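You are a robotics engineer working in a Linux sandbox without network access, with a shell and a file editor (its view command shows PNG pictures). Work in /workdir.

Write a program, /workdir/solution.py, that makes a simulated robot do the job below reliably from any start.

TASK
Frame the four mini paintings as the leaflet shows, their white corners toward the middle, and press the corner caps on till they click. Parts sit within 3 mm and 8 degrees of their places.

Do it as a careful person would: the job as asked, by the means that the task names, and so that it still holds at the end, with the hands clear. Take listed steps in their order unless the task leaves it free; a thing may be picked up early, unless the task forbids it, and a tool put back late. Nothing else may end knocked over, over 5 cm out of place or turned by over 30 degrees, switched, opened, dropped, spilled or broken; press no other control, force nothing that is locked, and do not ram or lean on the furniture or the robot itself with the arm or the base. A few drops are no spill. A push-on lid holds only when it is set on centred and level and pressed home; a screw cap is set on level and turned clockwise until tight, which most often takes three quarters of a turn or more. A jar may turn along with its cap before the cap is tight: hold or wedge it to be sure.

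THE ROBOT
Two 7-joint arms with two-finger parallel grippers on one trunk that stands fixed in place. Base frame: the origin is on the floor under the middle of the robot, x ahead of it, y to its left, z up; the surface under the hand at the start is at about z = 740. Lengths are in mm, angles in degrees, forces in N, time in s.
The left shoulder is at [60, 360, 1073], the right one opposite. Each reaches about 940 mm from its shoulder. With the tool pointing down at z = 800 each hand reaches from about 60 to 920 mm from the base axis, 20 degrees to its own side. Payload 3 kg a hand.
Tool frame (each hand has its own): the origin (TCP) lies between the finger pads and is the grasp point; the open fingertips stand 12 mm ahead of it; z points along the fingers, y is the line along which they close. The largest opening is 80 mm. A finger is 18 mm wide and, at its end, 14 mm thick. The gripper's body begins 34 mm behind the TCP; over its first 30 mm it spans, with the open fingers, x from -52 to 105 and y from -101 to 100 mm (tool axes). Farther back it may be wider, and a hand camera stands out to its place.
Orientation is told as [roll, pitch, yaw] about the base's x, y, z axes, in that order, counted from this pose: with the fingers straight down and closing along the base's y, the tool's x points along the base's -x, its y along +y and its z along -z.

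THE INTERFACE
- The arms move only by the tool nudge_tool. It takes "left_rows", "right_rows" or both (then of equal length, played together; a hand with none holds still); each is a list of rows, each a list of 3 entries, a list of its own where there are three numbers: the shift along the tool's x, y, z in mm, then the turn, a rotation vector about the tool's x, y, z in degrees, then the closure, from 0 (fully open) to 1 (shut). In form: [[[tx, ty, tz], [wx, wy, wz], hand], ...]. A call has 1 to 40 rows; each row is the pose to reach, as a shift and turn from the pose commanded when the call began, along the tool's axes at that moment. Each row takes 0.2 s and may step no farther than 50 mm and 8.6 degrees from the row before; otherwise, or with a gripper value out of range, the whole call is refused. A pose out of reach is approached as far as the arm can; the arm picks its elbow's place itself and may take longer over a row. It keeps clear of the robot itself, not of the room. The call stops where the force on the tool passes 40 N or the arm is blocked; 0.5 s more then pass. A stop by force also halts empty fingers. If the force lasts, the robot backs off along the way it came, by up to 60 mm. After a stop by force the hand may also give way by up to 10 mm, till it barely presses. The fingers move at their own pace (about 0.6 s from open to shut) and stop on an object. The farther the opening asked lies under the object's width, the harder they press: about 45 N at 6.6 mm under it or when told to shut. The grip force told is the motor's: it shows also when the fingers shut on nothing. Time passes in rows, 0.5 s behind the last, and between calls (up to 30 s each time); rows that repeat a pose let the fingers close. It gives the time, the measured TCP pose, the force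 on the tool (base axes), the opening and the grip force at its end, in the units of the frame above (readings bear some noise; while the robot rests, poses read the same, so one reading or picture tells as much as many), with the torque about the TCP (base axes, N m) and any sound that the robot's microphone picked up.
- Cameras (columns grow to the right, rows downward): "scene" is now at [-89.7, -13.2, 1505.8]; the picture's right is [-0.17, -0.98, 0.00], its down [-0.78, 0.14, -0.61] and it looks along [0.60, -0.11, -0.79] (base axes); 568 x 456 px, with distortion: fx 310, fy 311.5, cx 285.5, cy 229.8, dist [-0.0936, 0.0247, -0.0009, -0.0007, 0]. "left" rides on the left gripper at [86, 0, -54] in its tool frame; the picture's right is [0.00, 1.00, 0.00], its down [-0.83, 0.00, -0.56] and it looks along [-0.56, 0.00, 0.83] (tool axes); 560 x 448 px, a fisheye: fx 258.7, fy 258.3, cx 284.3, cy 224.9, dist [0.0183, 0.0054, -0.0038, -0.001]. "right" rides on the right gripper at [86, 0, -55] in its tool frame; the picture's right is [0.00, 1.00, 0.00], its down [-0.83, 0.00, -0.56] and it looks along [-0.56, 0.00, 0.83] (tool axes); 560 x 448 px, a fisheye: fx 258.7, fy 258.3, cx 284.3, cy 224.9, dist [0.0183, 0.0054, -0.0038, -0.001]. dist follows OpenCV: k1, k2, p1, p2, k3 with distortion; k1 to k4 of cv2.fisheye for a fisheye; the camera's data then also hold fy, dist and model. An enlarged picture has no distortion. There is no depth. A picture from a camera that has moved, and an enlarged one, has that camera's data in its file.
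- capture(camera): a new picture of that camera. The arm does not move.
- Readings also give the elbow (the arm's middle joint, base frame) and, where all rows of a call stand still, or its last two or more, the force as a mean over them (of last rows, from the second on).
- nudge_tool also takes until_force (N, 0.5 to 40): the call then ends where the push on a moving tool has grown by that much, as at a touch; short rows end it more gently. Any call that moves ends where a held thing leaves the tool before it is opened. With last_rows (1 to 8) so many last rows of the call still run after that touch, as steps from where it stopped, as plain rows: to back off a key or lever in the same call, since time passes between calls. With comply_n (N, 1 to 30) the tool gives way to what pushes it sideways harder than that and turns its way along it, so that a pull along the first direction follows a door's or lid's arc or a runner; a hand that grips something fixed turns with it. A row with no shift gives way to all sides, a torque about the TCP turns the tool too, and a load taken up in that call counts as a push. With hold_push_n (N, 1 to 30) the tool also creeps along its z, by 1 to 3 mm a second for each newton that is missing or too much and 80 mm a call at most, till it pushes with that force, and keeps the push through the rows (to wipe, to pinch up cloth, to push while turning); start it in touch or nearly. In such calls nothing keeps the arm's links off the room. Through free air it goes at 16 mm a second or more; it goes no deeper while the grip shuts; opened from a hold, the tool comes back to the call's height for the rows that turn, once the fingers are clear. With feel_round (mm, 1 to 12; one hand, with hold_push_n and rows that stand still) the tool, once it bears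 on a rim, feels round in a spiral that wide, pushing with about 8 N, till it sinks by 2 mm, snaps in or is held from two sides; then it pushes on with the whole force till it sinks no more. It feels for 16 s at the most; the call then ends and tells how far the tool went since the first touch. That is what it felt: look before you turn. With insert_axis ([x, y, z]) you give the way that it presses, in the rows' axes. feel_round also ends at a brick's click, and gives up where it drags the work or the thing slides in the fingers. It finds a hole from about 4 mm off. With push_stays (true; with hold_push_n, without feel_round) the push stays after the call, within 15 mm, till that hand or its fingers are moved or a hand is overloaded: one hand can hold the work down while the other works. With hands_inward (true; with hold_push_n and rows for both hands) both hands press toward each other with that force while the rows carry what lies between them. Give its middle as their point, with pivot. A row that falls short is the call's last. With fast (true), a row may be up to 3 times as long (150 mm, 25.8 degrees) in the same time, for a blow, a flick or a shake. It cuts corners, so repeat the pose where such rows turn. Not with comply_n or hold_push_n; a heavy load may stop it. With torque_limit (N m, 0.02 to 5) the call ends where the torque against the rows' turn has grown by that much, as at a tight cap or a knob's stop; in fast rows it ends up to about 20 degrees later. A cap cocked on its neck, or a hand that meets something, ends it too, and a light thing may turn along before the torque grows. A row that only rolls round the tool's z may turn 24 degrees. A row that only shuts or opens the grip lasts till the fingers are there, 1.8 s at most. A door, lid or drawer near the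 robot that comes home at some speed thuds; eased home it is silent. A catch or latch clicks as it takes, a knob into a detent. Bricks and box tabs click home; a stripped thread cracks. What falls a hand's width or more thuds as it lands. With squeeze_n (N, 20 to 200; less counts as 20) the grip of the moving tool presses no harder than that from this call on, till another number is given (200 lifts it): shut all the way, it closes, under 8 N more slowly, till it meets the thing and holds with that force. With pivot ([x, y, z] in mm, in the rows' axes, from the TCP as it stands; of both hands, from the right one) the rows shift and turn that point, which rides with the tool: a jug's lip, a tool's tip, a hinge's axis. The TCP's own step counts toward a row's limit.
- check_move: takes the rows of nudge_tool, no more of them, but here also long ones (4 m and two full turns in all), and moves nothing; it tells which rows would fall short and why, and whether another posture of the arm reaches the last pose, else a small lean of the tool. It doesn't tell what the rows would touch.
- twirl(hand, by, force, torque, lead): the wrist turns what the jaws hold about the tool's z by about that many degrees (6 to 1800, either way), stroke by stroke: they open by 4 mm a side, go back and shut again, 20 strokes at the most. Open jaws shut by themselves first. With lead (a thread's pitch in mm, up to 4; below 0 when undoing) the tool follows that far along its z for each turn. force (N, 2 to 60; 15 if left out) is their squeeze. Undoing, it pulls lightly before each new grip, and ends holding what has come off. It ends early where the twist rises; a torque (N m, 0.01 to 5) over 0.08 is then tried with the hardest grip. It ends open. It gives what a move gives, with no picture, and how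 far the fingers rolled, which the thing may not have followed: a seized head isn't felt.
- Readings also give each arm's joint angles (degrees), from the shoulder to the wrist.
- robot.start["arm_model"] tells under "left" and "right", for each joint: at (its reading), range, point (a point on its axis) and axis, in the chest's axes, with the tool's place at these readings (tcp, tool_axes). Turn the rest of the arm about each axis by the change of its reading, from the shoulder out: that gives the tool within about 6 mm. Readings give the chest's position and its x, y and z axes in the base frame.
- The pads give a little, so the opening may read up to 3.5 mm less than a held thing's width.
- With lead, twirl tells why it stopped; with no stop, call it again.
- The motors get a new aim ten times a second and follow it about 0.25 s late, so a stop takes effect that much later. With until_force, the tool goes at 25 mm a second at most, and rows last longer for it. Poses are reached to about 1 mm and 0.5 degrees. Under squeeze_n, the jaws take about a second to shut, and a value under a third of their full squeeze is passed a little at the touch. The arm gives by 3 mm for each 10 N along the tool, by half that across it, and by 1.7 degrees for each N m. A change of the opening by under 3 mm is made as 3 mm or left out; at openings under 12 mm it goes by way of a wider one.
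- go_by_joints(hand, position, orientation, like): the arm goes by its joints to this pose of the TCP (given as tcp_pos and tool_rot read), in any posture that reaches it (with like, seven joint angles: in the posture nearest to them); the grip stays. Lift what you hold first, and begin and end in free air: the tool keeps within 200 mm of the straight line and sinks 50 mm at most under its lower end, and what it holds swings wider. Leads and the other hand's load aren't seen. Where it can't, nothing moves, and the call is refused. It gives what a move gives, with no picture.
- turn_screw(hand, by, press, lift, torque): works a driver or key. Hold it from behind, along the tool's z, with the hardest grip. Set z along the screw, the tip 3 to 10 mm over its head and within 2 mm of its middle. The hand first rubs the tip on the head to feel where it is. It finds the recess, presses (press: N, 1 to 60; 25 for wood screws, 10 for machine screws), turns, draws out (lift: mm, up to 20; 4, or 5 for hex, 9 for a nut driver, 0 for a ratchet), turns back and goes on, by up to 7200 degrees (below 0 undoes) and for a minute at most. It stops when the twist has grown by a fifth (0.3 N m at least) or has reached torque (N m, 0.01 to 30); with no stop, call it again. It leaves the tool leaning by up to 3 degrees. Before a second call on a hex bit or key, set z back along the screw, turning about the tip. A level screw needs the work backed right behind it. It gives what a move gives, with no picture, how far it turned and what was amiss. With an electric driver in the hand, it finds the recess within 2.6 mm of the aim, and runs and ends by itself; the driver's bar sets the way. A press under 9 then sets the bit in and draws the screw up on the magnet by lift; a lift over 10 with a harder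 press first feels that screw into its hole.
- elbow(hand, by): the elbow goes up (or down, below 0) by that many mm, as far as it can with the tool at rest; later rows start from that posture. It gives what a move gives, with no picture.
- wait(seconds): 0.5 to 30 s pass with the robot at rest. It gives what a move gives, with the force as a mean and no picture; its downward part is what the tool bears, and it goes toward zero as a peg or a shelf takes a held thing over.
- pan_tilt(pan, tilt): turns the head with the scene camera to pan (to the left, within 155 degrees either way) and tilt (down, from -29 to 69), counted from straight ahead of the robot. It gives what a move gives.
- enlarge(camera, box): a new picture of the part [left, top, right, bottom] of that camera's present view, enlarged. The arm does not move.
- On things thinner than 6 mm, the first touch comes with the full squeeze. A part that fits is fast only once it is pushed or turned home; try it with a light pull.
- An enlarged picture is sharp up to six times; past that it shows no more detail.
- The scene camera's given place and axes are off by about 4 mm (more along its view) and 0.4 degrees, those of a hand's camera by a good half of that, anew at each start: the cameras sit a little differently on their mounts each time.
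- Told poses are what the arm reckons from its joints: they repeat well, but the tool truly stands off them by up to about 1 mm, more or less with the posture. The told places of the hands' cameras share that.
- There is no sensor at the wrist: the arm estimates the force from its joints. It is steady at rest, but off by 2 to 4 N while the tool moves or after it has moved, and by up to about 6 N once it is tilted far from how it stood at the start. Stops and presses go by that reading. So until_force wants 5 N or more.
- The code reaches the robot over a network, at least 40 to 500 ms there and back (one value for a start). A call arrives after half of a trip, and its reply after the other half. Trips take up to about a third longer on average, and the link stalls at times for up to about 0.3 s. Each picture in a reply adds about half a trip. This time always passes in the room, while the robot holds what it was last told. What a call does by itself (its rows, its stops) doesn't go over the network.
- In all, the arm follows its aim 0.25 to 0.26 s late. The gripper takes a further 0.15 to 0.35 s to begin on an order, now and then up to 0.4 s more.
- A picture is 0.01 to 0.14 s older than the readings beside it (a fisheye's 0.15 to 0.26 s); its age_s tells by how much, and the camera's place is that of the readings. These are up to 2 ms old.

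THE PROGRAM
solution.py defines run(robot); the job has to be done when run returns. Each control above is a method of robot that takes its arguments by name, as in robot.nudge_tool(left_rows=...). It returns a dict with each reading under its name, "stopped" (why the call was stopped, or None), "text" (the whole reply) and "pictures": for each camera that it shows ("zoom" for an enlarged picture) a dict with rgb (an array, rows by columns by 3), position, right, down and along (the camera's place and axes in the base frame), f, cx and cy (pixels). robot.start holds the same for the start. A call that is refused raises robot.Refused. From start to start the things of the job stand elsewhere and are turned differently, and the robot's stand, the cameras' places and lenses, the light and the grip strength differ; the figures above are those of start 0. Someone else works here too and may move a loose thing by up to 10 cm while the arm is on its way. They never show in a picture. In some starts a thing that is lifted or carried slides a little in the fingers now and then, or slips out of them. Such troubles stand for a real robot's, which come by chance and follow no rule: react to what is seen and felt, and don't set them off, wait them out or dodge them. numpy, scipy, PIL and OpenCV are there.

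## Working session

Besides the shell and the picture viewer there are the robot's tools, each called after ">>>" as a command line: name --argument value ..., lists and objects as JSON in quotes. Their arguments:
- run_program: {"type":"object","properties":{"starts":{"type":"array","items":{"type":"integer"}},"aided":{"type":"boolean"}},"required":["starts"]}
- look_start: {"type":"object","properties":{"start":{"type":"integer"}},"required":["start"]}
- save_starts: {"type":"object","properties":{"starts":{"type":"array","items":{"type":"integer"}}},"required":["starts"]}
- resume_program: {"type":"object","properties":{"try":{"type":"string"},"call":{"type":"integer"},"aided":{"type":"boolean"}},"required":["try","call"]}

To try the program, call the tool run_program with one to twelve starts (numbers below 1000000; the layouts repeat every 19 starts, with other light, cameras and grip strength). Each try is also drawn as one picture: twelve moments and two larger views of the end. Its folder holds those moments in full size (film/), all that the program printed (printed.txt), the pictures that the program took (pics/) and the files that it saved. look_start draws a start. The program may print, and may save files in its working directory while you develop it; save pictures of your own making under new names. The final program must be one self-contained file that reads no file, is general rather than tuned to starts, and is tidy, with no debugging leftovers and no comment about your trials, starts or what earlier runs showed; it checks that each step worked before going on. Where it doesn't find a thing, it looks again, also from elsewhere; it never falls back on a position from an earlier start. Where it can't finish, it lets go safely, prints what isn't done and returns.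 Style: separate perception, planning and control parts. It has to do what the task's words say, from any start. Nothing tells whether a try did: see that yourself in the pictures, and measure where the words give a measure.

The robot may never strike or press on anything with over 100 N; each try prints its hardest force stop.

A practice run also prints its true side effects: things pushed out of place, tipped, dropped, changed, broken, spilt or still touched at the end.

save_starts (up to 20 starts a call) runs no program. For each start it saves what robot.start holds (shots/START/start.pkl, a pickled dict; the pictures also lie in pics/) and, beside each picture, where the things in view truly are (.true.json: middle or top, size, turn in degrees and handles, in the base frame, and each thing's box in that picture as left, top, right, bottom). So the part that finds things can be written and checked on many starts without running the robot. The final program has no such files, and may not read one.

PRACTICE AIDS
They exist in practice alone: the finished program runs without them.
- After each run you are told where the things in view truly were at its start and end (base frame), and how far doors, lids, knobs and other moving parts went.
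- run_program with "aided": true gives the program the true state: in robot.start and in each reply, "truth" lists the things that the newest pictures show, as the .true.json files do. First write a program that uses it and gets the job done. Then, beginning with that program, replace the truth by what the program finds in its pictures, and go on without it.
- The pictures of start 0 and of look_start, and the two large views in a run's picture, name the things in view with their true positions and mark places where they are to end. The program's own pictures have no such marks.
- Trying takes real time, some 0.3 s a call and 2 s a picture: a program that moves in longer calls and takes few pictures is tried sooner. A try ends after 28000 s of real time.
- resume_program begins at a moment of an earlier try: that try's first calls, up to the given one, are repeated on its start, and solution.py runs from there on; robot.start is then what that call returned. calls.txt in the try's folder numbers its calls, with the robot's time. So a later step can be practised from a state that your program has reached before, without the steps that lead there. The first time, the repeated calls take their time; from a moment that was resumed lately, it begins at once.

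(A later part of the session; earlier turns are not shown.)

```bash
cd /workdir; cat src/f_find.py
```

```text
# ======================================================================================
# Perception: finding the board, the leaflet and the parts
# ======================================================================================

TABLE_HEIGHT = 740.0
SEARCH_STEP = 4.0
OUTWARD = (-EX, EX, -EY, EY)
# The ranges of log(red / green) and log(green / blue), measured against the bare work board.
TINTS = {'teal': ((-9, -0.18), (-0.12, 0.25)), 'pink': ((0.33, 9), (-9, -0.2)), 'blue': ((-0.8, 0.02), (-9, -0.2)),
         'gold': ((0.08, 0.5), (0.62, 9)), 'dark wood': ((0.24, 0.46), (0.2, 0.7)),
         'pale wood': ((0.12, 0.32), (0.18, 0.6)), 'neutral': ((-0.1, 0.11), (-0.12, 0.16))}
WARM_TINTS = ('gold', 'pale wood', 'dark wood')


def chroma(colours):
    logs = np.log(colours + 0.03)
    return logs[..., :2] - logs[..., 1:]


def likeness(colours, tint):
    """From 0 to 1, how much balanced colours look like the tint."""
    low, high = np.transpose(TINTS[tint])
    ratios = chroma(colours)
    return np.clip(0.5 + np.minimum(ratios - low, high - ratios).min(-1) / 0.05, 0, 1)


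def board_grey(picture, board):
    """The colour of the bare work board in a picture."""
    points = apply(board, grid(np.arange(-165, 140, 8), [*range(-350, -130, 8), *range(134, 351, 8)], [0]))
    colours = picture.sample(picture.project(points[picture.shows(points)])[0])
    middle = np.zeros(2)
    for radius in (0.3, 0.15, 0.08, 0.08):
        plain = np.linalg.norm(chroma(colours) - middle, axis=1) < radius
        middle = np.median(chroma(colours[plain]), axis=0)
    return np.median(colours[plain], axis=0)


def find_pads(pictures):
    """Where pictures, posed in the tool's frame, show the pads of the wide open fingers, and how clearly."""
    found = []
    for step in sorted(grid(*[np.arange(-9, 10, 3)] * 3), key=np.linalg.norm)[:200]:
        frame = fit(PADS, shift(*step), pictures, (3, 3, 3, 0.02, 0.02, 0.02), (3, 2, 1, 0.5, 0.5))
        found.append((frame, support(PADS, frame, pictures)[0]))
        if found[-1][1] > 0.7:
            break
    return max(found, key=lambda entry: entry[1])


def find_board_roughly(picture):
    """The likeliest pose of the board in an overview, as a cool slab with a dark panel, and its score."""
    step = 5.0
    xs, ys = np.arange(150, 1000, step), np.arange(-750, 750, step)
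    logs = np.log(picture.colours(grid(xs, ys, [TABLE_HEIGHT + 20])) + 0.04).reshape(len(xs), len(ys), 3)
    warmth, light = logs[..., 0] - logs[..., 2], logs.mean(2)
    offsets = np.arange(-430, 431, step)

    def mean(image, mask):
        return cv2.filter2D(image.astype(np.float32), -1, (mask / mask.sum()).astype(np.float32))

    found = []
    for yaw in range(-60, 61, 4):
        x, y, _ = np.moveaxis((grid(offsets, offsets, [0]) @ rot(EZ * yaw)).reshape(len(offsets), -1, 3), -1, 0)
        off_panel = np.maximum(np.abs(x) - 94, np.abs(y) - 114)
        off_board = np.maximum(np.abs(x - BOARD_SPAN[0].mean()) - 160, np.abs(y) - 360)
        dark = mean(light, (off_panel > 11) & (off_panel < 41)) - mean(light, off_panel < -4)
        cool = mean(warmth, (off_board > 5) & (off_board < 30)) - mean(warmth, (off_board < 0) & (off_panel > 11))
        score = np.maximum(dark, 0) * np.maximum(cool, 0)
        i, j = np.unravel_index(np.argmax(score), score.shape)
        found.append((pose(rot(EZ * yaw), (xs[i], ys[j], TABLE_HEIGHT + BOARD_THICKNESS)), score[i, j]))
    return max(found, key=lambda entry: entry[1])


def register(pictures, board, occluders):
    """The board's level pose near board. Each picture's camera is corrected so that it sees the board just there."""
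    board = fit(BOARD, board, pictures, (15, 15, 0.5, 0.01, 0.01, 3), (25, 15, 8, 4, 2), occluders)
    for picture in pictures:
        seen = fit(BOARD, board, [picture], (2, 2, 2, 0.25, 0.25, 0.25), (4, 2.5, 1.5, 1), occluders)
        picture.correct(board @ inverse(seen))
    return board


def over_views(pictures, points, rate, occluders=Boxes(), floor=0.3):
    """For each row of points, the mean of rate(picture, rows) over those that the pictures show, near ones counting most."""
    total, amount = np.zeros((2, len(points)))
    for picture in pictures:
        middles = points.mean(1)
        distance = np.linalg.norm(middles - picture.eye, axis=1)
        rows = np.nonzero((distance < 520) & picture.shows(middles, occluders))[0]
        for chunk in pieces(rows, 60000 // points.shape[1]) if len(rows) else ():
            values, weights = rate(picture, chunk)
            weights = weights * picture.project(points[chunk])[1] * (350 / distance[chunk, None]) ** 3
            total[chunk] += (values * weights).mean(1)
            amount[chunk] += weights.mean(1)
    return total / np.maximum(amount, floor)


def tint_score(pictures, points, tint, occluders=Boxes()):
    """For each row of points, how much of it the pictures show in the tint."""
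    return over_views(pictures, points, lambda picture, rows: (likeness(picture.colours(points[rows]), tint), 1.0),
                      occluders)


def edge_score(pictures, shape, frames, occluders):
    """For each pose of the shape, roughly how much of its outline the pictures show."""
    pick = np.linspace(0, len(shape.points) - 1, 64).astype(int)
    points = apply_each(frames, shape.points[pick])

    def rate(picture, rows):
        rotations = frames[rows, :3, :3]
        way = unit(np.einsum('ni,nij->nj', picture.eye - frames[rows, :3, 3], rotations))
        facing = np.einsum('pkj,nj->npk', shape.normals[pick], way).max(2) > 0.1
        return picture.edges(points[rows], shape.tangents[pick] @ rotations.transpose(0, 2, 1)), facing

    return over_views(pictures, points, rate, occluders, floor=0.2)


def hole_score(pictures, shape, frames, occluders):
    """For each pose of the shape, how dark the pictures are where its holes should show."""
    points = apply_each(frames, shape.holes[:, :3])

    def rate(picture, rows):
        upward = np.sum(unit(picture.eye - frames[rows, :3, 3]) * frames[rows, :3, 2], axis=1)
        return picture.dark_spots(points[rows]), upward[:, None] * shape.holes[:, 3] > 0.25

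    return over_views(pictures, points, rate, occluders, floor=0.1)


def find_leaflet(pictures, board):
    """The pose of the middle of the leaflet's lower edge, or None."""
    xs, ys = np.arange(150, 380, 4), np.arange(-600, 601, 4)
    points = apply(board, grid(xs, ys, [-BOARD_THICKNESS]))[:, None]
    paper = (tint_score(pictures, points, 'neutral') - tint_score(pictures, points, 'pale wood')).reshape(len(xs), -1)
    along = np.linspace(-200, 200, 30)
    inside = np.vstack([grid([7], along, [0]), grid([12, 18, 24], [-202, -196, 196, 202], [0])])
    outside = np.vstack([grid([-7], along, [0]), grid([-2, 4, 10], [-232, -224, 224, 232], [0])])
    frames = poses(rot(np.arange(-24, 25, 2)[:, None] * EZ)[:, None],
                   grid(np.arange(156, 320, 4), np.arange(-320, 321, 8), [-BOARD_THICKNESS]))

    def mean(some, marks):
        cells = np.rint((apply_each(some, marks)[..., :2] - (xs[0], ys[0])) / 4).astype(int)
        return paper[tuple(np.moveaxis(np.clip(cells, 0, np.array(paper.shape) - 1), -1, 0))].mean(1)

    scores = piecewise(lambda some: mean(some, inside) - mean(some, outside), frames, 4000)
    if scores.max() < 0.6:
        return None
    rough, screens = board @ frames[np.argmax(scores)], board_boxes().moved(board)
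    return fit(leaflet_shape(), rough, pictures, (3, 5, 4, 0.01, 0.05, 1.5), (6, 4, 3, 2), screens)


def off_board(spots):
    """How far spots in the board's frame lie outside each of its four edges."""
    return np.stack([BOARD_SPAN[0, 0] - spots[..., 0], spots[..., 0] - BOARD_SPAN[0, 1],
                     BOARD_SPAN[1, 0] - spots[..., 1], spots[..., 1] - BOARD_SPAN[1, 1]], axis=-1)


def off_board_direction(board, frame):
    """The outward direction at the edge of the board that a pose is nearest to, or farthest beyond."""
    return board[:3, :3] @ OUTWARD[np.argmax(off_board(apply(inverse(board), frame[:3, 3])))]


def resting_poses(kind, spots, step):
    """The poses, in the board's frame, in which a part can rest over the spots: flat, or leaning on the board's edge."""
    yaws = rot(np.arange(0, 180, 3 if kind.slender else 7.5)[:, None] * EZ)
    sides = [np.eye(3), rot(90 * EX), rot(-90 * EX), rot(180 * EX)][:4 if kind.slender else 2]
    outside = off_board(spots)
    floor = np.where(outside.max(1) > 0, -BOARD_THICKNESS, 0.0)
    found = [poses((yaws @ side)[:, None], np.column_stack([spots[:, :2], floor + np.abs(side[2]) @ kind.half]))
             for side in sides]
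    for edge, outward in enumerate(OUTWARD):
        near = spots[(outside.argmax(1) == edge) & (outside[:, edge] > -step)]
        overhang = off_board(near)[:, edge]
        reach = np.abs(outward @ yaws)[:, :2] @ kind.half[:2]
        slope = np.arange(BOARD_THICKNESS + 3, 2 * kind.half[0], 4.0)
        lean = np.arcsin(BOARD_THICKNESS / slope)
        needed = (slope - reach[:, None]) * np.cos(lean) + kind.half[2] * np.sin(lean)
        i, j, k = np.nonzero((np.abs(overhang[:, None, None] - needed) < step / 2) & (slope < 2 * reach[:, None] + 4))
        if len(i):
            middles = near[i] + (needed[j, k] - overhang[i])[:, None] * outward
            middles[:, 2] = reach[j] * np.sin(lean[k]) + kind.half[2] * np.cos(lean[k]) - BOARD_THICKNESS
            found.append(poses(rot(np.degrees(lean[k])[:, None] * np.cross(EZ, outward)) @ yaws[j], middles))
    return np.concatenate(found)


def lies_flat(frame):
    return np.abs(frame[2, :3]).max() > np.cos(np.radians(2.5))


def at_rest(kind, frame, board):
    """The pose in which a part comes to rest on the board when it is let go at frame."""
    side = np.argmax(np.abs(frame[2, :3]))
    rotation = swing(frame[:3, side] * np.sign(frame[2, side]), EZ) @ frame[:3, :3]
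    return pose(rotation, (*frame[:2, 3], board[2, 3] + kind.half[side]))


def nearest_views(pictures, point):
    shown = [picture for picture in pictures if picture.shows(point[None])[0]]
    return sorted(shown, key=lambda picture: np.linalg.norm(picture.eye - point))[:3]


def inner_points(kind):
    """Points well inside a part."""
    if kind.slender:
        return grid(np.linspace(-0.78, 0.78, 9), [0], [0]) * kind.half
    return grid([-0.7, 0, 0.7], [-0.55, 0.55], [0]) * kind.half


def judge(kind, frame, pictures, occluders):
    """A part at frame, scored by how well its edges, colour, holes and ends show in the pictures."""
    def tinted(points, *others):
        return tint_score(pictures, apply(frame, points)[:, None], kind.tint, sum(others, occluders))

    score = support(kind.shape, frame, pictures, occluders)[0] * tinted(inner_points(kind)).mean() ** 0.5
    if len(kind.shape.holes):
        score *= 0.6 + 0.4 * hole_score(pictures, kind.shape, frame[None], occluders)[0]
    if kind.slender:
        ends = grid([-1, 1], [0], [0]) * kind.half + kind.solids.frames[0, :3, 3]
        score *= (0.6 + 0.4 * tinted(ends * (0.95, 1, 1)).min()) * (1.0 if tilt(frame) < 120 else 0.75)
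        score *= 1.0 - 0.4 * tinted(ends * (1.1, 1, 1), kind.solids.moved(frame).grown(2)).max()
    return Part(kind, frame, score)


def refine(kind, frame, pictures, occluders, reaches=(4, 2.5, 1.5, 1)):
    """The part near frame that fits the pictures best."""
    spread = (4, 4, 0.7, 0.3, 0.3, 6) if lies_flat(frame) else (4, 4, 3, 5, 5, 6)
    return judge(kind, fit(kind.shape, frame, pictures, spread, reaches, occluders), pictures, occluders)


def tinted_poses(kind, pictures, board, spots, occluders):
    """The resting poses over the spots in which a part's tint shows best, and how well it shows in each."""
    spots = spots + EZ * np.where(spots[:, 2:] < -1, 15.0, 9.0)
    spots = spots[tint_score(pictures, apply(board, spots)[:, None], kind.tint, occluders) > 0.45]
    points, kept, colour = inner_points(kind), np.empty((0, 4, 4)), np.empty(0)
    for some in pieces(spots, 120 if kind.slender else 500):
        frames = board @ resting_poses(kind, some, SEARCH_STEP)
        if kind is SPACER:
            frames = frames[hole_score(pictures, kind.shape, frames, occluders) > 0.25]
        frames = frames[tint_score(pictures, apply_each(frames, points[[0, -1]]), kind.tint) > 0.35]
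        colour = np.append(colour, tint_score(pictures, apply_each(frames, points), kind.tint, occluders))
        best = np.argsort(-colour)[:min(40000, np.sum(colour > 0.5))]
        kept, colour = np.concatenate([kept, frames])[best], colour[best]
    return kept, colour


def search(kind, pictures, board, spots, occluders, tries):
    """Likely parts of a kind over the spots (in the board's frame) that rest on the board or the table."""
    frames, colour = tinted_poses(kind, pictures, board, spots, occluders)
    edges = piecewise(lambda some: edge_score(pictures, kind.shape, some, occluders), frames, 4000)
    scores = colour * edges * (1 - tilt(frames) / 900)
    ends = apply_each(frames, grid([-1, 1], [0], [0]) * kind.half)
    found = []
    while len(found) < tries and scores.max(initial=0) > 0.15:
        best = np.argmax(scores)
        found.append(refine(kind, frames[best], nearest_views(pictures, frames[best, :3, 3]), occluders))
        moved = np.minimum(*[np.linalg.norm(ends - pair, axis=2).max(1) for pair in (ends[best], ends[best, ::-1])])
        alike = frames[:, :3, 2] @ frames[best, :3, 2] > 0.95
        scores = scores * np.where(moved < 0.7 * kind.half[0], np.where(alike & (moved < 9), 0.0, 0.85), 1.0)
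    return found


def search_caps(pictures, board, spots, occluders):
    """Small golden blobs over the spots, as upright caps."""
    ring = rot(np.arange(0, 360, 45)[:, None] * EZ) @ EX
    frames = board @ poses(np.eye(3), spots + EZ * CAP.half[2])
    inside = tint_score(pictures, apply_each(frames, 4.5 * ring), 'gold', occluders)
    frames, inside = frames[inside > 0.25], inside[inside > 0.25]
    scores = inside - 1.5 * tint_score(pictures, apply_each(frames, 17 * ring), 'gold', occluders)
    found = []
    while scores.max(initial=0) > 0.15:
        best = np.argmax(scores)
        distance = np.linalg.norm(frames[:, :2, 3] - frames[best, :2, 3], axis=1)
        weights = np.maximum(scores - 0.6 * scores[best], 0) * (distance < 9)
        frame = frames[best].copy()
        frame[:2, 3] = weights @ frames[:, :2, 3] / weights.sum()
        found.append(Part(CAP, frame, 0.7 * scores[best]))
        scores[distance < 14] = 0
    return found


class Trace:
    """Where a picture shows a kind's tint that no known thing explains (1), and where it shows another (-1).

    It is a chart of the board's plane round some spots. Its points are given in the board's frame.
    """

    def __init__(self, kind, picture, board, known, spots):
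        self.eye = apply(inverse(board), picture.eye)
        self.low, high = spots[:, :2].min(0) - 90, spots[:, :2].max(0) + 90
        self.cell = (high - self.low).max() / 260
        xs, ys = (np.arange(self.low[k], high[k], self.cell) for k in (0, 1))
< truncated lines 292-390 >
...kept = before is not None and apart(frame, before)[1] < 90
        if part.kind.white_corner:
            return whiteness(part.kind, frame, pictures, occluders) + 0.25 * kept
        return frame[:3, 2] @ (EZ + 0.3 * off_board_direction(board, frame)) + 1.6 * kept

    if part.kind.white_corner or part.kind is SPACER:
        part.frame = max((part.frame @ turn(axis, 180) for axis in (np.zeros(3), EX, EY, EZ)), key=likelihood)
    return part


def with_best(found, candidates, scene):
    """The parts found, and the best of the candidates as far as the scene lacks them and has room for them."""
    found = list(found)
    for part in sorted(candidates, key=scene.belief, reverse=True):
        needed = sum(other.kind is part.kind for other in found) < scene.missing().count(part.kind)
        likely = part.score > 0.2 and scene.belief(part) > 0.06
        if needed and likely and not part.solids.grown(-3).touching(solids_of(scene.parts + found)).any():
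            found.append(part)
    return found


def find_parts(pictures, scene, spots):
    """The parts that the scene lacks which the pictures show over the spots.

    Those that are not plainly seen lying about the panel are also looked for on top of things.
    """
    board, wanted, found = scene.board, scene.missing() if len(spots) else [], []
    plain = spots[(spots[:, 2] < 1) & ((np.abs(spots[:, 0] - 4) > 112) | (np.abs(spots[:, 1]) > 126))]
    for group in (PAINTINGS, [LONG_RAIL, SHORT_RAIL], [SPACER], [CAP]):
        occluders, candidates = scene.screens() + solids_of(found), []
        for kind in group:
            if kind in wanted and len(plain):
                candidates += (search_caps(pictures, board, plain, occluders) if kind is CAP else
                               search(kind, pictures, board, plain, occluders, 5 + 5 * wanted.count(kind)))
        found = with_best(found, candidates, scene)
    sure = [part for part in found if scene.belief(part) > (0.3 if part.kind is CAP else 0.5)]
    occluders, candidates = scene.screens() + solids_of(sure), [part for part in found if part not in sure]
    for kind in KINDS:
        if sum(part.kind is kind for part in sure) < wanted.count(kind):
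            candidates += [Part(kind, part.frame, 0.85 * part.score)
                           for part in search_fallen(kind, pictures, board, scene.parts + sure, spots, occluders)]
    found = with_best(sure, candidates, scene)
    return [oriented(part, pictures, board, scene.screens() + solids_of([other for other in found if other is not part]))
            for part in found]


# ======================================================================================
# Perception: close looks at a single part
# ======================================================================================

SURE_SCORE = 0.6


def clear_score(kind):
    """The score from which a close look counts as showing a part."""
    return 0.33 if kind is CAP else 0.55


def close_score(kind, frame, pictures, occluders):
    """From 0 to 1, how well close pictures bear out a part at frame. Flat faces may glare, so only their edges count."""
    edges = support(kind.shape, frame, pictures, occluders)[0]
    if kind is CAP:
        colour = tint_score(pictures, apply(frame, inner_points(kind))[:, None], kind.tint).mean()
        return edges * min(1.0, 0.3 + 1.5 * colour) * cap_end_score(frame, pictures, occluders)
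    return edges * min(1.0, 0.3 + 1.6 * weakest_side(kind, frame, pictures, occluders))


def weakest_side(kind, frame, pictures, occluders):
    """How well the pictures bear out the edges at the worst of a part's ends and sides; 0.6 for one out of view."""
    matches = [Match(kind.shape, frame, picture, occluders, 1.0) for picture in pictures]
    points, tangents, agreement = map(np.concatenate, zip(*[(m.local, m.tangents, m.agreement(frame)) for m in matches]))
    sides = [(side * points[:, axis] > 0.75 * kind.half[axis]) & (np.abs(tangents[:, axis]) < 0.7)
             for axis in (0, 1) for side in (-1, 1)]
    return min((agreement[side].sum() + 1.2) / (side.sum() + 2) for side in sides)


def cap_end_score(frame, pictures, occluders):
    """How well it agrees with the pictures that a cap at frame has its dark hole in its base and none in its top."""
    ring = rot(np.outer(np.arange(0, 360, 30), EZ)) @ EX
    scores = [1.0]
    for picture, end in itertools.product(pictures, (-1, 1)):
        middle = apply(frame, end * CAP.half[2] * EZ)
        if end * unit(picture.eye - middle) @ frame[:3, 2] > 0.25 and picture.shows(middle[None], occluders)[0]:
            inner, outer = (np.median(picture.colours(middle + radius * ring @ frame[:3, :3].T).mean(1))
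                            for radius in (1.8, 4.8))
            hollow = np.clip(np.log((outer + 0.02) / (inner + 0.02)) / 0.5 - 0.3, 0, 1)
            scores.append(1 - 0.3 * (hollow if end > 0 else 1 - hollow))
    return min(scores)


def guesses(part, pictures, scene):
    """Poses to start from in a close look at a part: it may lie on another side than it seemed from afar."""
    if part.kind is CAP:
        middle = apply(inverse(scene.board), part.frame[:3, 3])
        spots = scene.floor_under(middle + grid(*[np.arange(-16, 17, 2)] * 2, [0]))
        blobs = [blob.frame for blob in search_caps(pictures[-1:], scene.board, spots, scene.screens(part))[:2]]
        sides = [np.eye(4), turn(EX, 180)] + [shift(z=0.75) @ turn(EZ, yaw) @ turn(EY, 90) for yaw in range(0, 360, 20)]
        return [part.frame] + [blob @ side for blob in blobs for side in sides]
    if part.kind.slender:
        frames = [part.frame @ turn(EX, angle) for angle in range(0, 360, 90)]
        heights = [part.kind.half[1 + np.argmax(np.abs(frame[2, 1:3]))] for frame in frames]
        return [raised(frame, height - heights[0]) for frame, height in zip(frames, heights)]
    return [part.frame] + [shift(*step) @ part.frame for step in 6 * np.array([EX, -EX, EY, -EY])]


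def examine(part, pictures, scene):
    """A loose part as close pictures show it, scored by the last of them."""
    occluders = scene.screens(part)

    def settled(frame, reaches):
        spread = (3, 3, 1.5, 0.3, 0.3, 8) if lies_flat(frame) else (3, 3, 1.2, 2, 2, 6)
        frame = fit(part.kind.shape, frame, pictures, spread, reaches, occluders)
        return Part(part.kind, frame, close_score(part.kind, frame, pictures, occluders))

    found = sorted((settled(frame, (4, 2, 1)) for frame in guesses(part, pictures, scene)),
                   key=lambda guess: -guess.score)
    best = max((settled(guess.frame, (1.5, 0.8, 0.5)) for guess in found[:3]), key=lambda guess: guess.score)
    best.score = close_score(part.kind, best.frame, pictures[-1:], occluders)
    return oriented(best, pictures, scene.board, occluders, part.frame)


def measure_grip(kind, tool, grip, pictures):
    """The tool's pose in the frame of the part between its jaws, and how clearly that shows.

    The part may have slid, and a cap may have rolled over; such a pose has to fit better by a margin.
    """
    def settled(frame, spread, reaches, margin):
        frame = fit(kind.shape, tool @ frame, pictures, spread, reaches, basis=tool[:3, :3])
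        return frame, support(kind.shape, frame, pictures)[0], margin

    held = inverse(grip)
    found = [settled(held, (2, 0.3, 1, 0.6, 1.5, 0.6), (3, 2, 1, 0.6), 0.0)]
    for along, down, angle in grid([-8, 0, 8], [-5, 0, 5], [-12, 0, 12]) if found[0][1] < 0.5 else ():
        slid = shift(along, 0, down) @ turn(EY, angle) @ held
        found.append(settled(slid, (4, 0.3, 3, 0.6, 6, 0.6), (5, 3, 1.5, 0.6), 0.05))
    for angle in range(45, 360, 45) if kind is CAP else ():
        rolled = pose(rot(angle * EY) @ held[:3, :3], held[:3, 3])
        found.append(settled(rolled, (2, 0.5, 2, 10, 15, 10), (3, 2, 1, 0.6), 0.16))
    frame, score, _ = max(found, key=lambda entry: entry[1] - entry[2])
    return inverse(frame) @ tool, score


def find_post(tip, pictures, occluders):
    """The pose of a post's top near tip, and how clearly it shows. Its distance from the camera is the least sure."""
    sight = unit((tip[:3, 3] - pictures[0].eye) * (1, 1, 0))
    steps = grid(np.linspace(-8.4, 8.4, 15), np.linspace(-2.4, 2.4, 5)) @ (sight, np.cross(EZ, sight))
    frames = [fit(POST_TIP, shift(*step) @ tip, pictures, (1, 1, 0.1, 0.01, 0.01, 0.01), (0.9, 0.5, 0.3), occluders)
              for step in steps]
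    return max(((frame, support(POST_TIP, frame, pictures, occluders)[0]) for frame in frames), key=lambda pair: pair[1])


def find_seated(part, target, pictures, scene):
    """A part that should sit at target, as the pictures show it."""
    kind, occluders = part.kind, scene.screens(part)
    sideways = 0.5 if kind is CAP else 1.5
    frames = [fit(kind.shape, raised(target, height), pictures, (sideways, sideways, 3, 3, 3, 2), (3, 2, 1, 0.6), occluders)
              for height in (0, 4, 9)]
    found = [Part(kind, frame, support(kind.shape, frame, pictures, occluders)[0]) for frame in frames]
    best = max(found, key=lambda seen: seen.score + 0.05 * (seen is found[0]))
    return oriented(best, pictures, scene.board, occluders, target)


class Scene:
    """What is known of the table: the board, the leaflet (in the board's frame) and the parts."""

    SIDES = Boxes.spanning((-900, 900, -900, 900, -60, -BOARD_THICKNESS), (-400, 600, -900, -650, -60, 900),
                           (-220, 600, 545, 900, -60, 45))

    def __init__(self, board):
        self.board = self.surveyed_board = board
        self.leaflet = Boxes.spanning((160, 400, -450, 450, -20, 270))
        self.parts, self.refuted = [], []

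    def move_board(self, board, surveyed=False):
        """Take the board to be at another pose, and all that lies about along with it.

        Single pictures only adjust the pose; they start from the surveyed one, so that their errors do not add up.
        """
        if surveyed:
            self.surveyed_board = board
        for part in self.parts:
            if not part.held:
                part.frame = board @ inverse(self.board) @ part.frame
        self.board = board

    def lying(self, without=None):
        return solids_of([part for part in self.parts if part is not without and not part.held])

    def fixed(self):
        """The board and what has been fitted on it."""
        return board_boxes().moved(self.board) + solids_of([part for part in self.parts if part.place is not None])

    def obstacles(self, without=None):
        return (board_boxes() + self.SIDES + self.leaflet.grown(1)).moved(self.board) + self.lying(without)

    def screens(self, without=None):
        """What may hide a part from a camera."""
        return ((board_boxes(3.0) + self.leaflet).moved(self.board) + self.lying(without)).grown(-0.3)

    def overhang(self, part):
        """How far a part's middle lies outside the board."""
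        return off_board(apply(inverse(self.board), part.frame[:3, 3])).max()

    def free_places(self, kind):
        return [place for place in kind.places if not any(part.place is place for part in self.parts)]

    def seat(self, part, place):
        part.frame, part.place = self.board @ place, place

    def loose(self, kinds):
        return [part for part in self.parts if part.kind in kinds and part.place is None]

    def step(self):
        """The kinds of part that the leaflet asks for next; none when the frame is done."""
        return next((kinds for kinds in STEPS if any(self.free_places(kind) for kind in kinds)), [])

    def in_the_way(self, part):
        """Whether a part lies on the panel or on another part, or is a cap that the frame would shut in behind it."""
        if part.kind is CAP and off_board(apply(inverse(self.board), part.frame[:3, 3]))[1] > -6:
            return True
        lower = [other for other in self.parts if other.frame[2, 3] < part.frame[2, 3] - 4]
        panel = Boxes.spanning((-98, 98, -118, 118, 0, PANEL_TOP)).moved(self.board)
        return part.solids.moved(shift(z=-3)).touching(panel + solids_of(lower)).any()

    def due(self):
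        """The loose parts to deal with now: first those in the way, then those of the present step."""
        return [part for part in self.loose(KINDS) if part.setbacks < 5 and self.in_the_way(part)] or self.loose(self.step())

    def place_under(self, part):
        """A free place of the present step that a loose part already sits on or over, with its pose there; or None.

        A part that will not go home there counts as loose in the end.
        """
        for place in self.free_places(part.kind) if part.kind in self.step() and part.setbacks < 4 else ():
            for target in self.board @ place @ np.array(part.kind.symmetries):
                offsets = apply(part.frame, part.kind.box.corners()) - apply(target, part.kind.box.corners())
                if np.abs(offsets[:, :2]).max() < 3.5 and offsets[:, 2].max() < part.kind.lead - 2:
                    return place, target
        return None

    def missing(self):
        """One entry for each part that is not known to be anywhere."""
        return [kind for kind in KINDS for _ in range(len(kind.places) - sum(part.kind is kind for part in self.parts))]

    def refute(self, part):
        self.parts.remove(part)
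        self.refuted.append(part)

    def relocate(self, part, frame):
        """Take a loose part to be at frame. Another of its kind that was thought to be there is the same one."""
        part.frame = frame
        for other in self.loose([part.kind]):
            if other is not part and part.solids.grown(-4).touching(other.solids).any():
                self.parts.remove(other)

    def belief(self, part):
        """The score of a find, halved for each close look that has shown no such part there. A clear find is spared twice."""
        refuted = sum(other.kind is part.kind and apart(other.frame, part.frame)[0] < 12 for other in self.refuted)
        return part.score * 0.5 ** max(refuted - 2 * (part.score > 0.62), 0)

    def floor_under(self, spots):
        """The spots (in the board's frame), each set on the table or on the highest thing there that could bear a part."""
        bearers = [part for part in self.parts if part.kind is not CAP and not part.held]
        solids = board_boxes() + solids_of(bearers).moved(inverse(self.board))
        low, drop = spots * (1, 1, 0) - BOARD_THICKNESS * EZ, 150 * EZ
        return low + np.outer(1 - solids.free_share(low + drop, low), drop)

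    def spots(self, near=None, radius=140.0):
        """Points in the board's frame on which parts may lie: all, or those near a point of the room."""
        spots = grid(np.arange(-215, 260, SEARCH_STEP), np.arange(-520, 521, SEARCH_STEP), [0])
        if near is not None:
            spots = spots[np.linalg.norm((apply(self.board, spots) - near)[:, :2], axis=1) < radius]
        return self.floor_under(spots)
```

```bash
cd /workdir; cat src/i_job.py
```

```text
# ======================================================================================
# Control: the job
# ======================================================================================

class Unfinished(Exception):
    """The job cannot go on."""


class Job:
    SURVEY_POINTS = ((-110, 150), (70, 150), (70, 380), (-110, 380))
    LOOK_HEIGHTS = (70, 28, 28, 28)
    SPREAD_STROKE = (20, 40, 58, 63, 66, 68, 69.3, 69.3, 69.3, 67, 63, 50, 25, 0)
    MOST_STEPS = 100

    def __init__(self, robot):
        self.robot = robot
        self.hands = [Hand(robot, side) for side in ('left', 'right')]
        self.scene = Scene(find_board_roughly(Picture(robot.start['pictures']['scene']))[0])
        self.planner = Planner(self.scene, self.hands)
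        self.survey_distances = [300, 250, 340, 280, 230, 320, 260, 300, 240]
        self.falls, self.tight_places = [], []
        self.unfound, self.blocked = 0, False

    # ---------------------------------------------------------------------------------- moving about

    def travel(self, hand, goal, *then):
        """Bring a hand to a pose, if it can also go on from there through the poses in then."""
        other = self.planner.other(hand)
        if not other.parked and not other.load:
            self.park(other)
        if not self.follow_route(hand, goal, *then):
            hand.reach.failed.append(goal)
            raise Setback('no way there')

    def follow_route(self, hand, goal, *then):
        for path in itertools.islice(self.planner.routes(hand, goal), 4):
            if hand.can_follow([*path, *then]):
                hand.go(*path)
                hand.raise_elbow()
                return True
        return False

    def park(self, hand):
        if not any(self.follow_route(hand, goal) for goal in self.planner.parking(hand)):
            raise Setback('no way to the side')
        hand.parked = True

    def rise(self, hand, height):
        """Lift a hand straight up, slowly at first."""
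        start = hand.here()
        hand.go(*[raised(start, step) for step in (3, 8, 16) if step < height], raised(start, height), pace=25)

    def recover(self):
        """After a setback, find out what the hands still hold and bring them clear of the table."""
        for hand in self.hands:
            if hand.parked:
                continue
            hand.glide([hand.here()] * 5)
            if hand.load and hand.gap < 4:
                self.falls.append((hand, np.array([*hand.load.part.frame[:2, 3], self.scene.board[2, 3] + 20])))
                self.scene.parts.remove(hand.load.part)
                hand.load = None
            elif hand.load and not hand.holds_load():
                hand.load.width, hand.load.tries = hand.gap, MOST_TRIES
            lowest = apply(hand.aim, hand.body().corners())[:, 2].min() - self.scene.board[2, 3]
            if lowest < CRUISE_HEIGHT - 10:
                hand.glide(dense([hand.aim, raised(hand.aim, CRUISE_HEIGHT - lowest)], 10))

    # ---------------------------------------------------------------------------------- looking

    def view(self, hand, point, distance, earlier=()):
        """Bring a hand's camera to look at a point, from another side than in the earlier pictures."""
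        hand.opening = 80.0
        for _ in range(3):
            cost, tool = self.planner.view(hand, point, distance, earlier)
            try:
                if np.isfinite(cost):
                    return self.travel(hand, tool)
            except Setback:
                self.recover()
        raise Setback('no view')

    def best_viewer(self, point, distance):
        return min(self.hands, key=lambda hand: self.planner.view(hand, point, distance)[0] + hand.parked)

    def look_round(self, hand, distance):
        """Pictures of a hand's half of the table. The first ones also serve to calibrate its camera."""
        taken = []
        for x, y in self.SURVEY_POINTS:
            try:
                self.view(hand, apply(self.scene.board, (x, y * hand.outward, 5)), distance)
            except Setback:
                continue
            if not hand.calibrated:
                hand.calibrate()
            taken.append((hand.look(), hand.mount))
        for picture, mount in taken:
            picture.frame = picture.frame @ inverse(mount) @ hand.mount
        return [picture for picture, _ in taken]

    def survey(self, distance):
        """Look over the table with both hands, and find the board, the leaflet and all loose parts anew."""
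        scene = self.scene
        pictures = {hand: self.look_round(hand, distance) for hand in self.hands}
        views = [picture for hand in self.hands for picture in pictures[hand]]
        earlier, scene.parts = scene.loose(KINDS), [part for part in scene.parts if part.place is not None]
        board = register(views, scene.surveyed_board, scene.lying()) if views else scene.board
        if support(BOARD, board, views, scene.lying())[0] < 0.3:
            return self.overview()
        scene.move_board(board, surveyed=True)
        for hand in self.hands:
            if pictures[hand]:
                hand.grey = np.median([board_grey(picture, board) for picture in pictures[hand]], axis=0)
            for picture in pictures[hand]:
                picture.grey = hand.grey
        leaflet = find_leaflet(views, board)
        if leaflet is not None:
            scene.leaflet = leaflet_boxes().moved(inverse(board) @ leaflet)
        scene.parts += with_best(find_parts(views, scene, scene.spots()), earlier, scene)
        self.unfound, self.blocked = len(scene.missing()), False

    def in_doubt(self):
        """Whether a part has gone missing since the last survey, or something unknown keeps one from its place."""
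        return len(self.scene.missing()) > self.unfound or self.blocked

    def overview(self):
        """Look for the board with the head's camera, with the hands out of its way."""
        self.withdraw()
        found = []
        for pan in (-20, 20, 0):
            self.robot.pan_tilt(pan=pan, tilt=52)
            found.append(find_board_roughly(Picture(self.robot.capture(camera='scene')['pictures']['scene'])))
        self.scene.move_board(max(found, key=lambda entry: entry[1])[0], surveyed=True)

    def anchor(self, picture):
        """Make the scene agree with where a picture shows the board."""
        scene = self.scene
        board = fit(BOARD, scene.surveyed_board, [picture], (1.5, 1.5, 0.6, 0.01, 0.01, 0.15), (4, 2.5, 1.2), scene.lying())
        if support(BOARD, board, [picture], scene.lying())[0] > 0.3:
            scene.move_board(board)

    def search_near(self, hand, point):
        """Look for the missing parts round a point, first from where the hand is and then from several sides."""
        scene, pictures, missing = self.scene, [], len(self.scene.missing())
        for distance, least in ((None, 0.55), (240, 0.5), (200, 0.4), (200, 0.0)):
            if distance:
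                self.view(hand, point, distance, pictures[1:])
            pictures.append(hand.look())
            self.anchor(pictures[-1])
            scene.parts += [part for part in find_parts(pictures, scene, scene.spots(point)) if scene.belief(part) > least]
            if len(scene.missing()) < missing:
                break

    def inspect(self, hand, part, pictures):
        """Take a close picture of a loose part, add it to the hand's pictures, and settle the part's pose by them.

        If the first one leaves a doubt, another is taken from a different side.
        """
        if not pictures:
            self.anchor(hand.look())
        pictures.append(hand.look(part.kind.box.grown(14).moved(part.frame).corners()))
        seen = examine(part, pictures, self.scene)
        if seen.score < clear_score(part.kind):
            hand.reach.failed.append(hand.pose)
            self.scene.refute(part)
            self.recover()
            self.search_near(hand, part.frame[:3, 3])
            raise Setback('the part is not where it was')
        self.scene.relocate(part, seen.frame)
        if seen.score < SURE_SCORE and len(pictures) == 1:
            self.view(hand, part.frame[:3, 3], 150, pictures)
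            self.inspect(hand, part, pictures)

    # ---------------------------------------------------------------------------------- taking a part

    def choose(self, parts):
        """The loose part to deal with next: one that lies well, near the hand at work."""
        def trouble(part):
            distance = min(np.linalg.norm(part.frame[:2, 3] - hand.pose[:2, 3]) + 400 * hand.parked for hand in self.hands)
            off = self.scene.overhang(part) > -5
            return 2 * part.setbacks + (off or tilt(part.frame) > 5) - (part.detours > 0) + distance / 1000

        return min(parts, key=trouble)

    def fetch(self, part):
        """Go to a loose part, looking at it on the way down, and take it."""
        def hidden(hand, tool):
            return not part.kind.slender and self.planner.hidden(hand, tool, part.frame[:3, 3]) > 0.3

        move, pictures = self.planner.first_move(part), {hand: [] for hand in self.hands}
        if move is None or self.scene.place_under(part) or hidden(move.hand, raised(move.hold.tool, self.LOOK_HEIGHTS[0])):
            hand = move.hand if move else self.best_viewer(part.frame[:3, 3], 150)
            self.view(hand, part.frame[:3, 3], 150)
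            self.inspect(hand, part, pictures[hand])
            if self.scene.place_under(part):
                return self.confirm(hand, part, *self.scene.place_under(part))
            move = self.planner.first_move(part)
        for height in self.LOOK_HEIGHTS:
            if move is None:
                break
            hand = move.hand
            hand.opening = move.hold.opening
            self.travel(hand, raised(move.hold.tool, height), move.hold.tool)
            if not (pictures[hand] and hidden(hand, hand.pose)):
                self.inspect(hand, part, pictures[hand])
            if self.scene.place_under(part):
                self.rise(hand, 85 - height)
                return self.confirm(hand, part, *self.scene.place_under(part))
            move = self.planner.first_move(part)
            if move and move.hand is hand and height < 40 and in_line(move.hold.tool, hand.pose):
                return self.drag(move, part) if move.dragged else self.take(hand, part, move.hold)
        raise Setback('no good hold')

    def take(self, hand, part, hold):
        hand.opening = hold.opening
        hand.align(raised(hold.tool, 24))
        if hand.lower(hold.tool, 8) < 2.5:
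            miss = (inverse(hold.tool) @ hand.pose)[:3, 3] * (1, 0, 1)
            if hand.grip(Load(part, hold.grip @ shift(*miss), hold.width)):
                return self.rise(hand, 30)
            hand.set_opening(hold.opening)
        hand.reach.failed.append(hold.tool)
        raise Setback('the jaws did not get the part')

    def drag(self, move, part):
        """Draw a part over the table under the tips of the shut fingers."""
        hand, pull = move.hand, (move.target - part.frame)[:3, 3]
        hand.align(raised(move.hold.tool, 10))
        if abs(hand.lower(raised(move.hold.tool, -5), 6) - 5) > 4:
            raise Setback('the fingers did not come down on the part')
        start = hand.pose
        hand.rub(np.outer([0, 0, *np.linspace(0, 1, 12), 1], pull), 6)
        part.frame = shift(*(hand.pose - start)[:2, 3]) @ part.frame
        part.detours += 1
        self.rise(hand, 45)

    # ---------------------------------------------------------------------------------- bringing it somewhere

    def deliver(self, hand):
        """Make one move with the part that a hand holds."""
        move = self.planner.next_move(hand)
        if move is None:
            raise Unfinished(f'there is nowhere to put a {hand.load.part.kind.name}')
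        if move.place is not None:
            self.fit_in(move)
        elif move.takeover is not None:
            self.hand_over(move)
        else:
            self.set_down(move)

    def check_grip(self, hand, pictures):
        load = hand.load
        grip, score = measure_grip(load.part.kind, hand.pose, load.grip, pictures)
        if score > 0.3:
            load.grip, load.part.frame = grip, hand.pose @ inverse(grip)

    def set_down(self, move):
        """Put the held part on a free spot. If it keeps touching too early, it hangs lower in the jaws than it seemed."""
        hand, load, part = move.hand, move.hand.load, move.hand.load.part
        tool = move.target @ load.grip
        self.travel(hand, raised(tool, 22), tool)
        load.tries += 1
        if hand.lower(raised(tool, -1), 6) > 3 + 3 * load.tries:
            hand.reach.failed.append(tool)
            raise Setback('the spot is not free')
        hand.release(move.opening)
        part.frame = at_rest(part.kind, part.frame, self.scene.board)
        part.detours += 1
        self.rise(hand, 45)

    def hand_over(self, move):
        giver, taker, load = move.hand, self.planner.other(move.hand), move.hand.load
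        kind, hold = load.part.kind, move.takeover
        self.travel(giver, move.target @ load.grip)
        taker.opening = hold.opening
        tool = load.part.frame @ hold.grip
        self.travel(taker, tool @ shift(z=-60), tool)
        screens = (HAND + finger_boxes(giver.gap)).moved(giver.pose)
        frame = fit(kind.shape, load.part.frame, [taker.look()], (3, 3, 3, 2, 2, 2), (6, 4, 2, 1), screens)
        tool = frame @ hold.grip
        taker.align(tool @ shift(z=-25))
        taker.lower(tool, 8)
        if apart(taker.pose, tool)[0] > 3 or not taker.grip(Load(load.part, hold.grip, hold.width)):
            load.part.held = True
            taker.set_opening(hold.opening)
            taker.go(taker.aim @ shift(z=-60), pace=15)
            taker.reach.failed.append(tool)
            raise Setback('the other hand did not get the part')
        giver.release(move.opening)
        load.part.held = True
        giver.go(giver.aim @ shift(z=-15), giver.aim @ shift(z=-70), pace=20)
        self.park(giver)

    def sight_place(self, hand, end):
        """Measure the held part and the board in the same pictures. Returns where the part has to go."""
        kind, scene = hand.load.part.kind, self.scene
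        if kind.slender:
            focus = apply(hand.pose, grid([0, 95], [-25, 25], [0, 40]))
        else:
            focus = (kind.box.grown(6).moved(hand.load.part.frame) + kind.box.grown(10).moved(scene.board @ end)).corners()
        pictures = [hand.look(), hand.look(focus)]
        self.check_grip(hand, pictures)
        occluders = scene.lying().grown(0.5) + hand.load.part.solids.grown(1)
        scene.move_board(fit(BOARD, scene.surveyed_board, pictures, (2, 2, 1, 0.01, 0.01, 0.2), (4, 2.5, 1.2), occluders))
        board = fit(BOARD, scene.board, pictures, (1, 1, 1, 0.3, 0.3, 0.1), (2, 1.2, 1), occluders)
        if kind is CAP or kind.slender:
            near = pictures[0].eye if kind.slender else hand.pose[:3, 3]
            tips = [board @ shift(x, y, top) for x, y, top in PINS if top == POST_TOP]
            tip = min(tips, key=lambda tip: np.linalg.norm(tip[:3, 3] - near))
            picture = hand.look(Boxes(tip, (12, 12, 6)).corners()) if kind.slender else pictures[1]
            post, score = find_post(tip, [picture], hand.load.part.solids)
            board = post @ inverse(tip) @ board if score > 0.45 else board
        return board @ end

    def fit_in(self, move):
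        """Set the held part on its place, let go, and see that it sits there."""
        hand, load = move.hand, move.hand.load
        part, kind = load.part, load.part.kind
        end, planned = inverse(self.scene.board) @ move.target, move.target @ load.grip
        outward = unit((move.target - self.scene.board)[:3, 3] * (1, 1, 0))
        self.travel(hand, shift(*-26 * outward * kind.slender) @ raised(planned, kind.lead + 14), planned)
        load.tries += 1
        target = self.sight_place(hand, end)
        tool = target @ load.grip
        if not in_line(tool, planned, 6, 6) or abs(tool - planned)[2, 3] > 5:
            return
        if kind.slender:
            hand.go(raised(tool, kind.lead + 14), pace=15)
        hand.align(raised(tool, kind.lead + 3))
        hand.clicks = 0
        if kind.slender:
            sunk = self.sink_rail(hand, move.place, tool, outward)
        else:
            sunk = self.sink(hand, tool, 5.5 if kind is CAP else 3.0) or hand.clicks
        target = shift(*(hand.pose - tool)[:2, 3]) @ target
        if not sunk or kind is CAP and not self.press_cap(hand):
            self.blocked = load.tries >= MOST_TRIES and not self.tight_places
            return self.rise(hand, (raised(tool, kind.lead + 14) - hand.pose)[2, 3])
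        if kind.slender:
            self.release_rail(hand, outward, move.opening)
        else:
            hand.release(move.opening)
        if kind is CAP and hand.clicks:
            self.scene.seat(part, move.place)
        self.rise(hand, 60)
        if part.place is None:
            self.confirm(hand, part, move.place, target)

    def sink(self, hand, tool, slack, beyond=4.0):
        """Lower the held part over its pins, feeling for them if need be. Returns whether it got to within slack."""
        if hand.lower(raised(tool, -beyond), 7) - beyond < min(slack, 3.5) or hand.clicks:
            return True
        hand.feel_round(3)
        if (hand.pose - tool)[2, 3] < slack:
            return True
        return hand.lower(raised(hand.aim, (tool - hand.aim)[2, 3] - beyond), 7) - beyond < slack

    def sink_rail(self, hand, place, tool, outward):
        """Thread a rail on its posts, and lean it outward on them as it goes down, so that the laps clear each other.

        A short rail that still stops on the long ones is put aside until their ends have been spread.
        """
        if not self.sink(hand, raised(tool, 14.5), 3.0, 0.0):
            return False
        hand.lean(outward)
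        hand.lower(raised(hand.aim, (tool - hand.aim)[2, 3] - 4), 11)
        sunk = (hand.pose - tool)[2, 3] < 4.5
        if not sunk and hand.load.part.kind is SHORT_RAIL:
            hand.load.tries = MOST_TRIES
            self.tight_places.append(place)
        return sunk

    def release_rail(self, hand, outward, opening):
        """Let go of a rail while it leans outward on both posts, and then bring both fingers clear of it."""
        hand.lean(outward)
        middle = hand.here()
        hand.release(opening)
        hand.align(middle)

    def spread(self, place):
        """Push the long rails' ends outward with the shut fingers, to make room for a short rail at a place."""
        hand, tool = self.planner.spreading(place, max(self.SPREAD_STROKE))
        hand.opening = 0.0
        self.travel(hand, raised(tool, 45), tool)
        hand.align(raised(tool, 28))
        if hand.lower(tool, 8) < 3:
            hand.glide([tool @ shift(side * step) for side in (1, -1) for step in self.SPREAD_STROKE])
        self.rise(hand, 45)

    def press_cap(self, hand):
        """Push the held cap down. Returns whether it may be let go: it has clicked, or at least is still upright."""
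        cap = hand.load.part
        hand.press(14, 20)
        if not hand.clicks:
            hand.press(22, 30)
        if not hand.clicks:
            self.check_grip(hand, [hand.look(), hand.look(CAP.box.grown(10).moved(cap.frame).corners())])
        return hand.clicks or tilt(cap.frame) < 15

    def confirm(self, hand, part, place, target):
        """See whether a part that was let go sits on its place. It is pressed if it stands proud or has yet to click."""
        kind = part.kind
        for pressed in (False, True):
            pictures = [hand.look(kind.box.grown(10).moved(target).corners())] + [hand.look() for _ in range(kind.slender)]
            seen = find_seated(part, target, pictures, self.scene)
            proud = (apply(seen.frame, kind.box.corners()) - apply(target, kind.box.corners()))[:, 2].max()
            there = seen.score > (SURE_SCORE if kind is CAP else 0.45) and in_line(seen.frame, target, 3.5, 30)
            if there and (pressed and abs(proud) < 1.5 if kind is CAP else proud < 2.8):
                return self.scene.seat(part, place)
            if pressed or not there:
                break
            if self.press_home(hand, seen) and kind is CAP:
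                return self.scene.seat(part, place)
        part.frame = seen.frame
        raise Setback('the part does not sit on its place')

    def press_home(self, hand, part):
        """Press twice on the highest part of a part's top with the shut fingers. Returns whether it clicked."""
        start, kind = hand.aim, part.kind
        tops = apply(part.frame, grid([-0.5, 0.5] if kind.slender else [0], [0], [1]) * kind.half)
        tool = pose(swing(start[:3, 2], -EZ) @ start[:3, :3], tops[np.argmax(tops[:, 2])] + 12 * EZ)
        hand.opening, hand.clicks = 0.0, 0
        hand.go(raised(tool, 40))
        hand.align(raised(tool, 8))
        for depth in (kind.lead + 24, 20):
            hand.press(depth, 30 if kind is CAP else 15)
        hand.go(raised(tool, 40), start)
        return hand.clicks > 0

    # ---------------------------------------------------------------------------------- the whole

    def advance(self):
        """Take the next step: bring a held part somewhere, fetch a loose one, or look for one."""
        holder = next((hand for hand in self.hands if hand.load), None)
        if holder:
            self.deliver(holder)
        elif self.falls:
            self.search_near(*self.falls.pop())
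        elif self.tight_places:
            self.spread(self.tight_places.pop())
        elif self.survey_distances and (self.in_doubt() or not self.scene.due()):
            self.survey(self.survey_distances.pop(0))
        elif self.scene.due():
            part = self.choose(self.scene.due())
            if part.setbacks > 12:
                raise Unfinished(f'a {part.kind.name} cannot be taken')
            part.setbacks += 1
            self.fetch(part)
            part.setbacks -= 1
        else:
            raise Unfinished('a part cannot be found')

    def assemble(self):
        for _ in range(self.MOST_STEPS):
            if not self.scene.step():
                return
            try:
                self.advance()
            except (Setback, self.robot.Refused):
                self.recover()
        raise Unfinished('too many tries failed')

    def let_go(self, hand):
        """Put down whatever a hand still holds: on a free spot or, failing that, right below it."""
        for _ in range(3):
            move = hand.load and self.planner.putting_away(hand)
            try:
                if move:
                    self.set_down(move)
            except Setback:
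                self.recover()
        if hand.load:
            floor = raised(hand.aim, (self.scene.board - hand.aim)[2, 3] - 20)
            hand.glide(dense([hand.aim, floor], 10)[:40], until_force=6)
            hand.release(hand.gap + 10)
            self.recover()

    def withdraw(self):
        """Bring both hands off to the sides, as far as they can get there."""
        for hand in self.hands * 2:
            try:
                if not hand.parked:
                    self.park(hand)
            except Setback:
                self.recover()

    def do(self):
        try:
            self.assemble()
        except Unfinished as reason:
            for hand in self.hands:
                self.let_go(hand)
            left = [f'{len(self.scene.free_places(kind))} x {kind.name}' for kind in KINDS if self.scene.free_places(kind)]
            print(f'Not finished: {reason}. Not fitted: {", ".join(left)}.')
        self.withdraw()


def run(robot):
    Job(robot).do()
```

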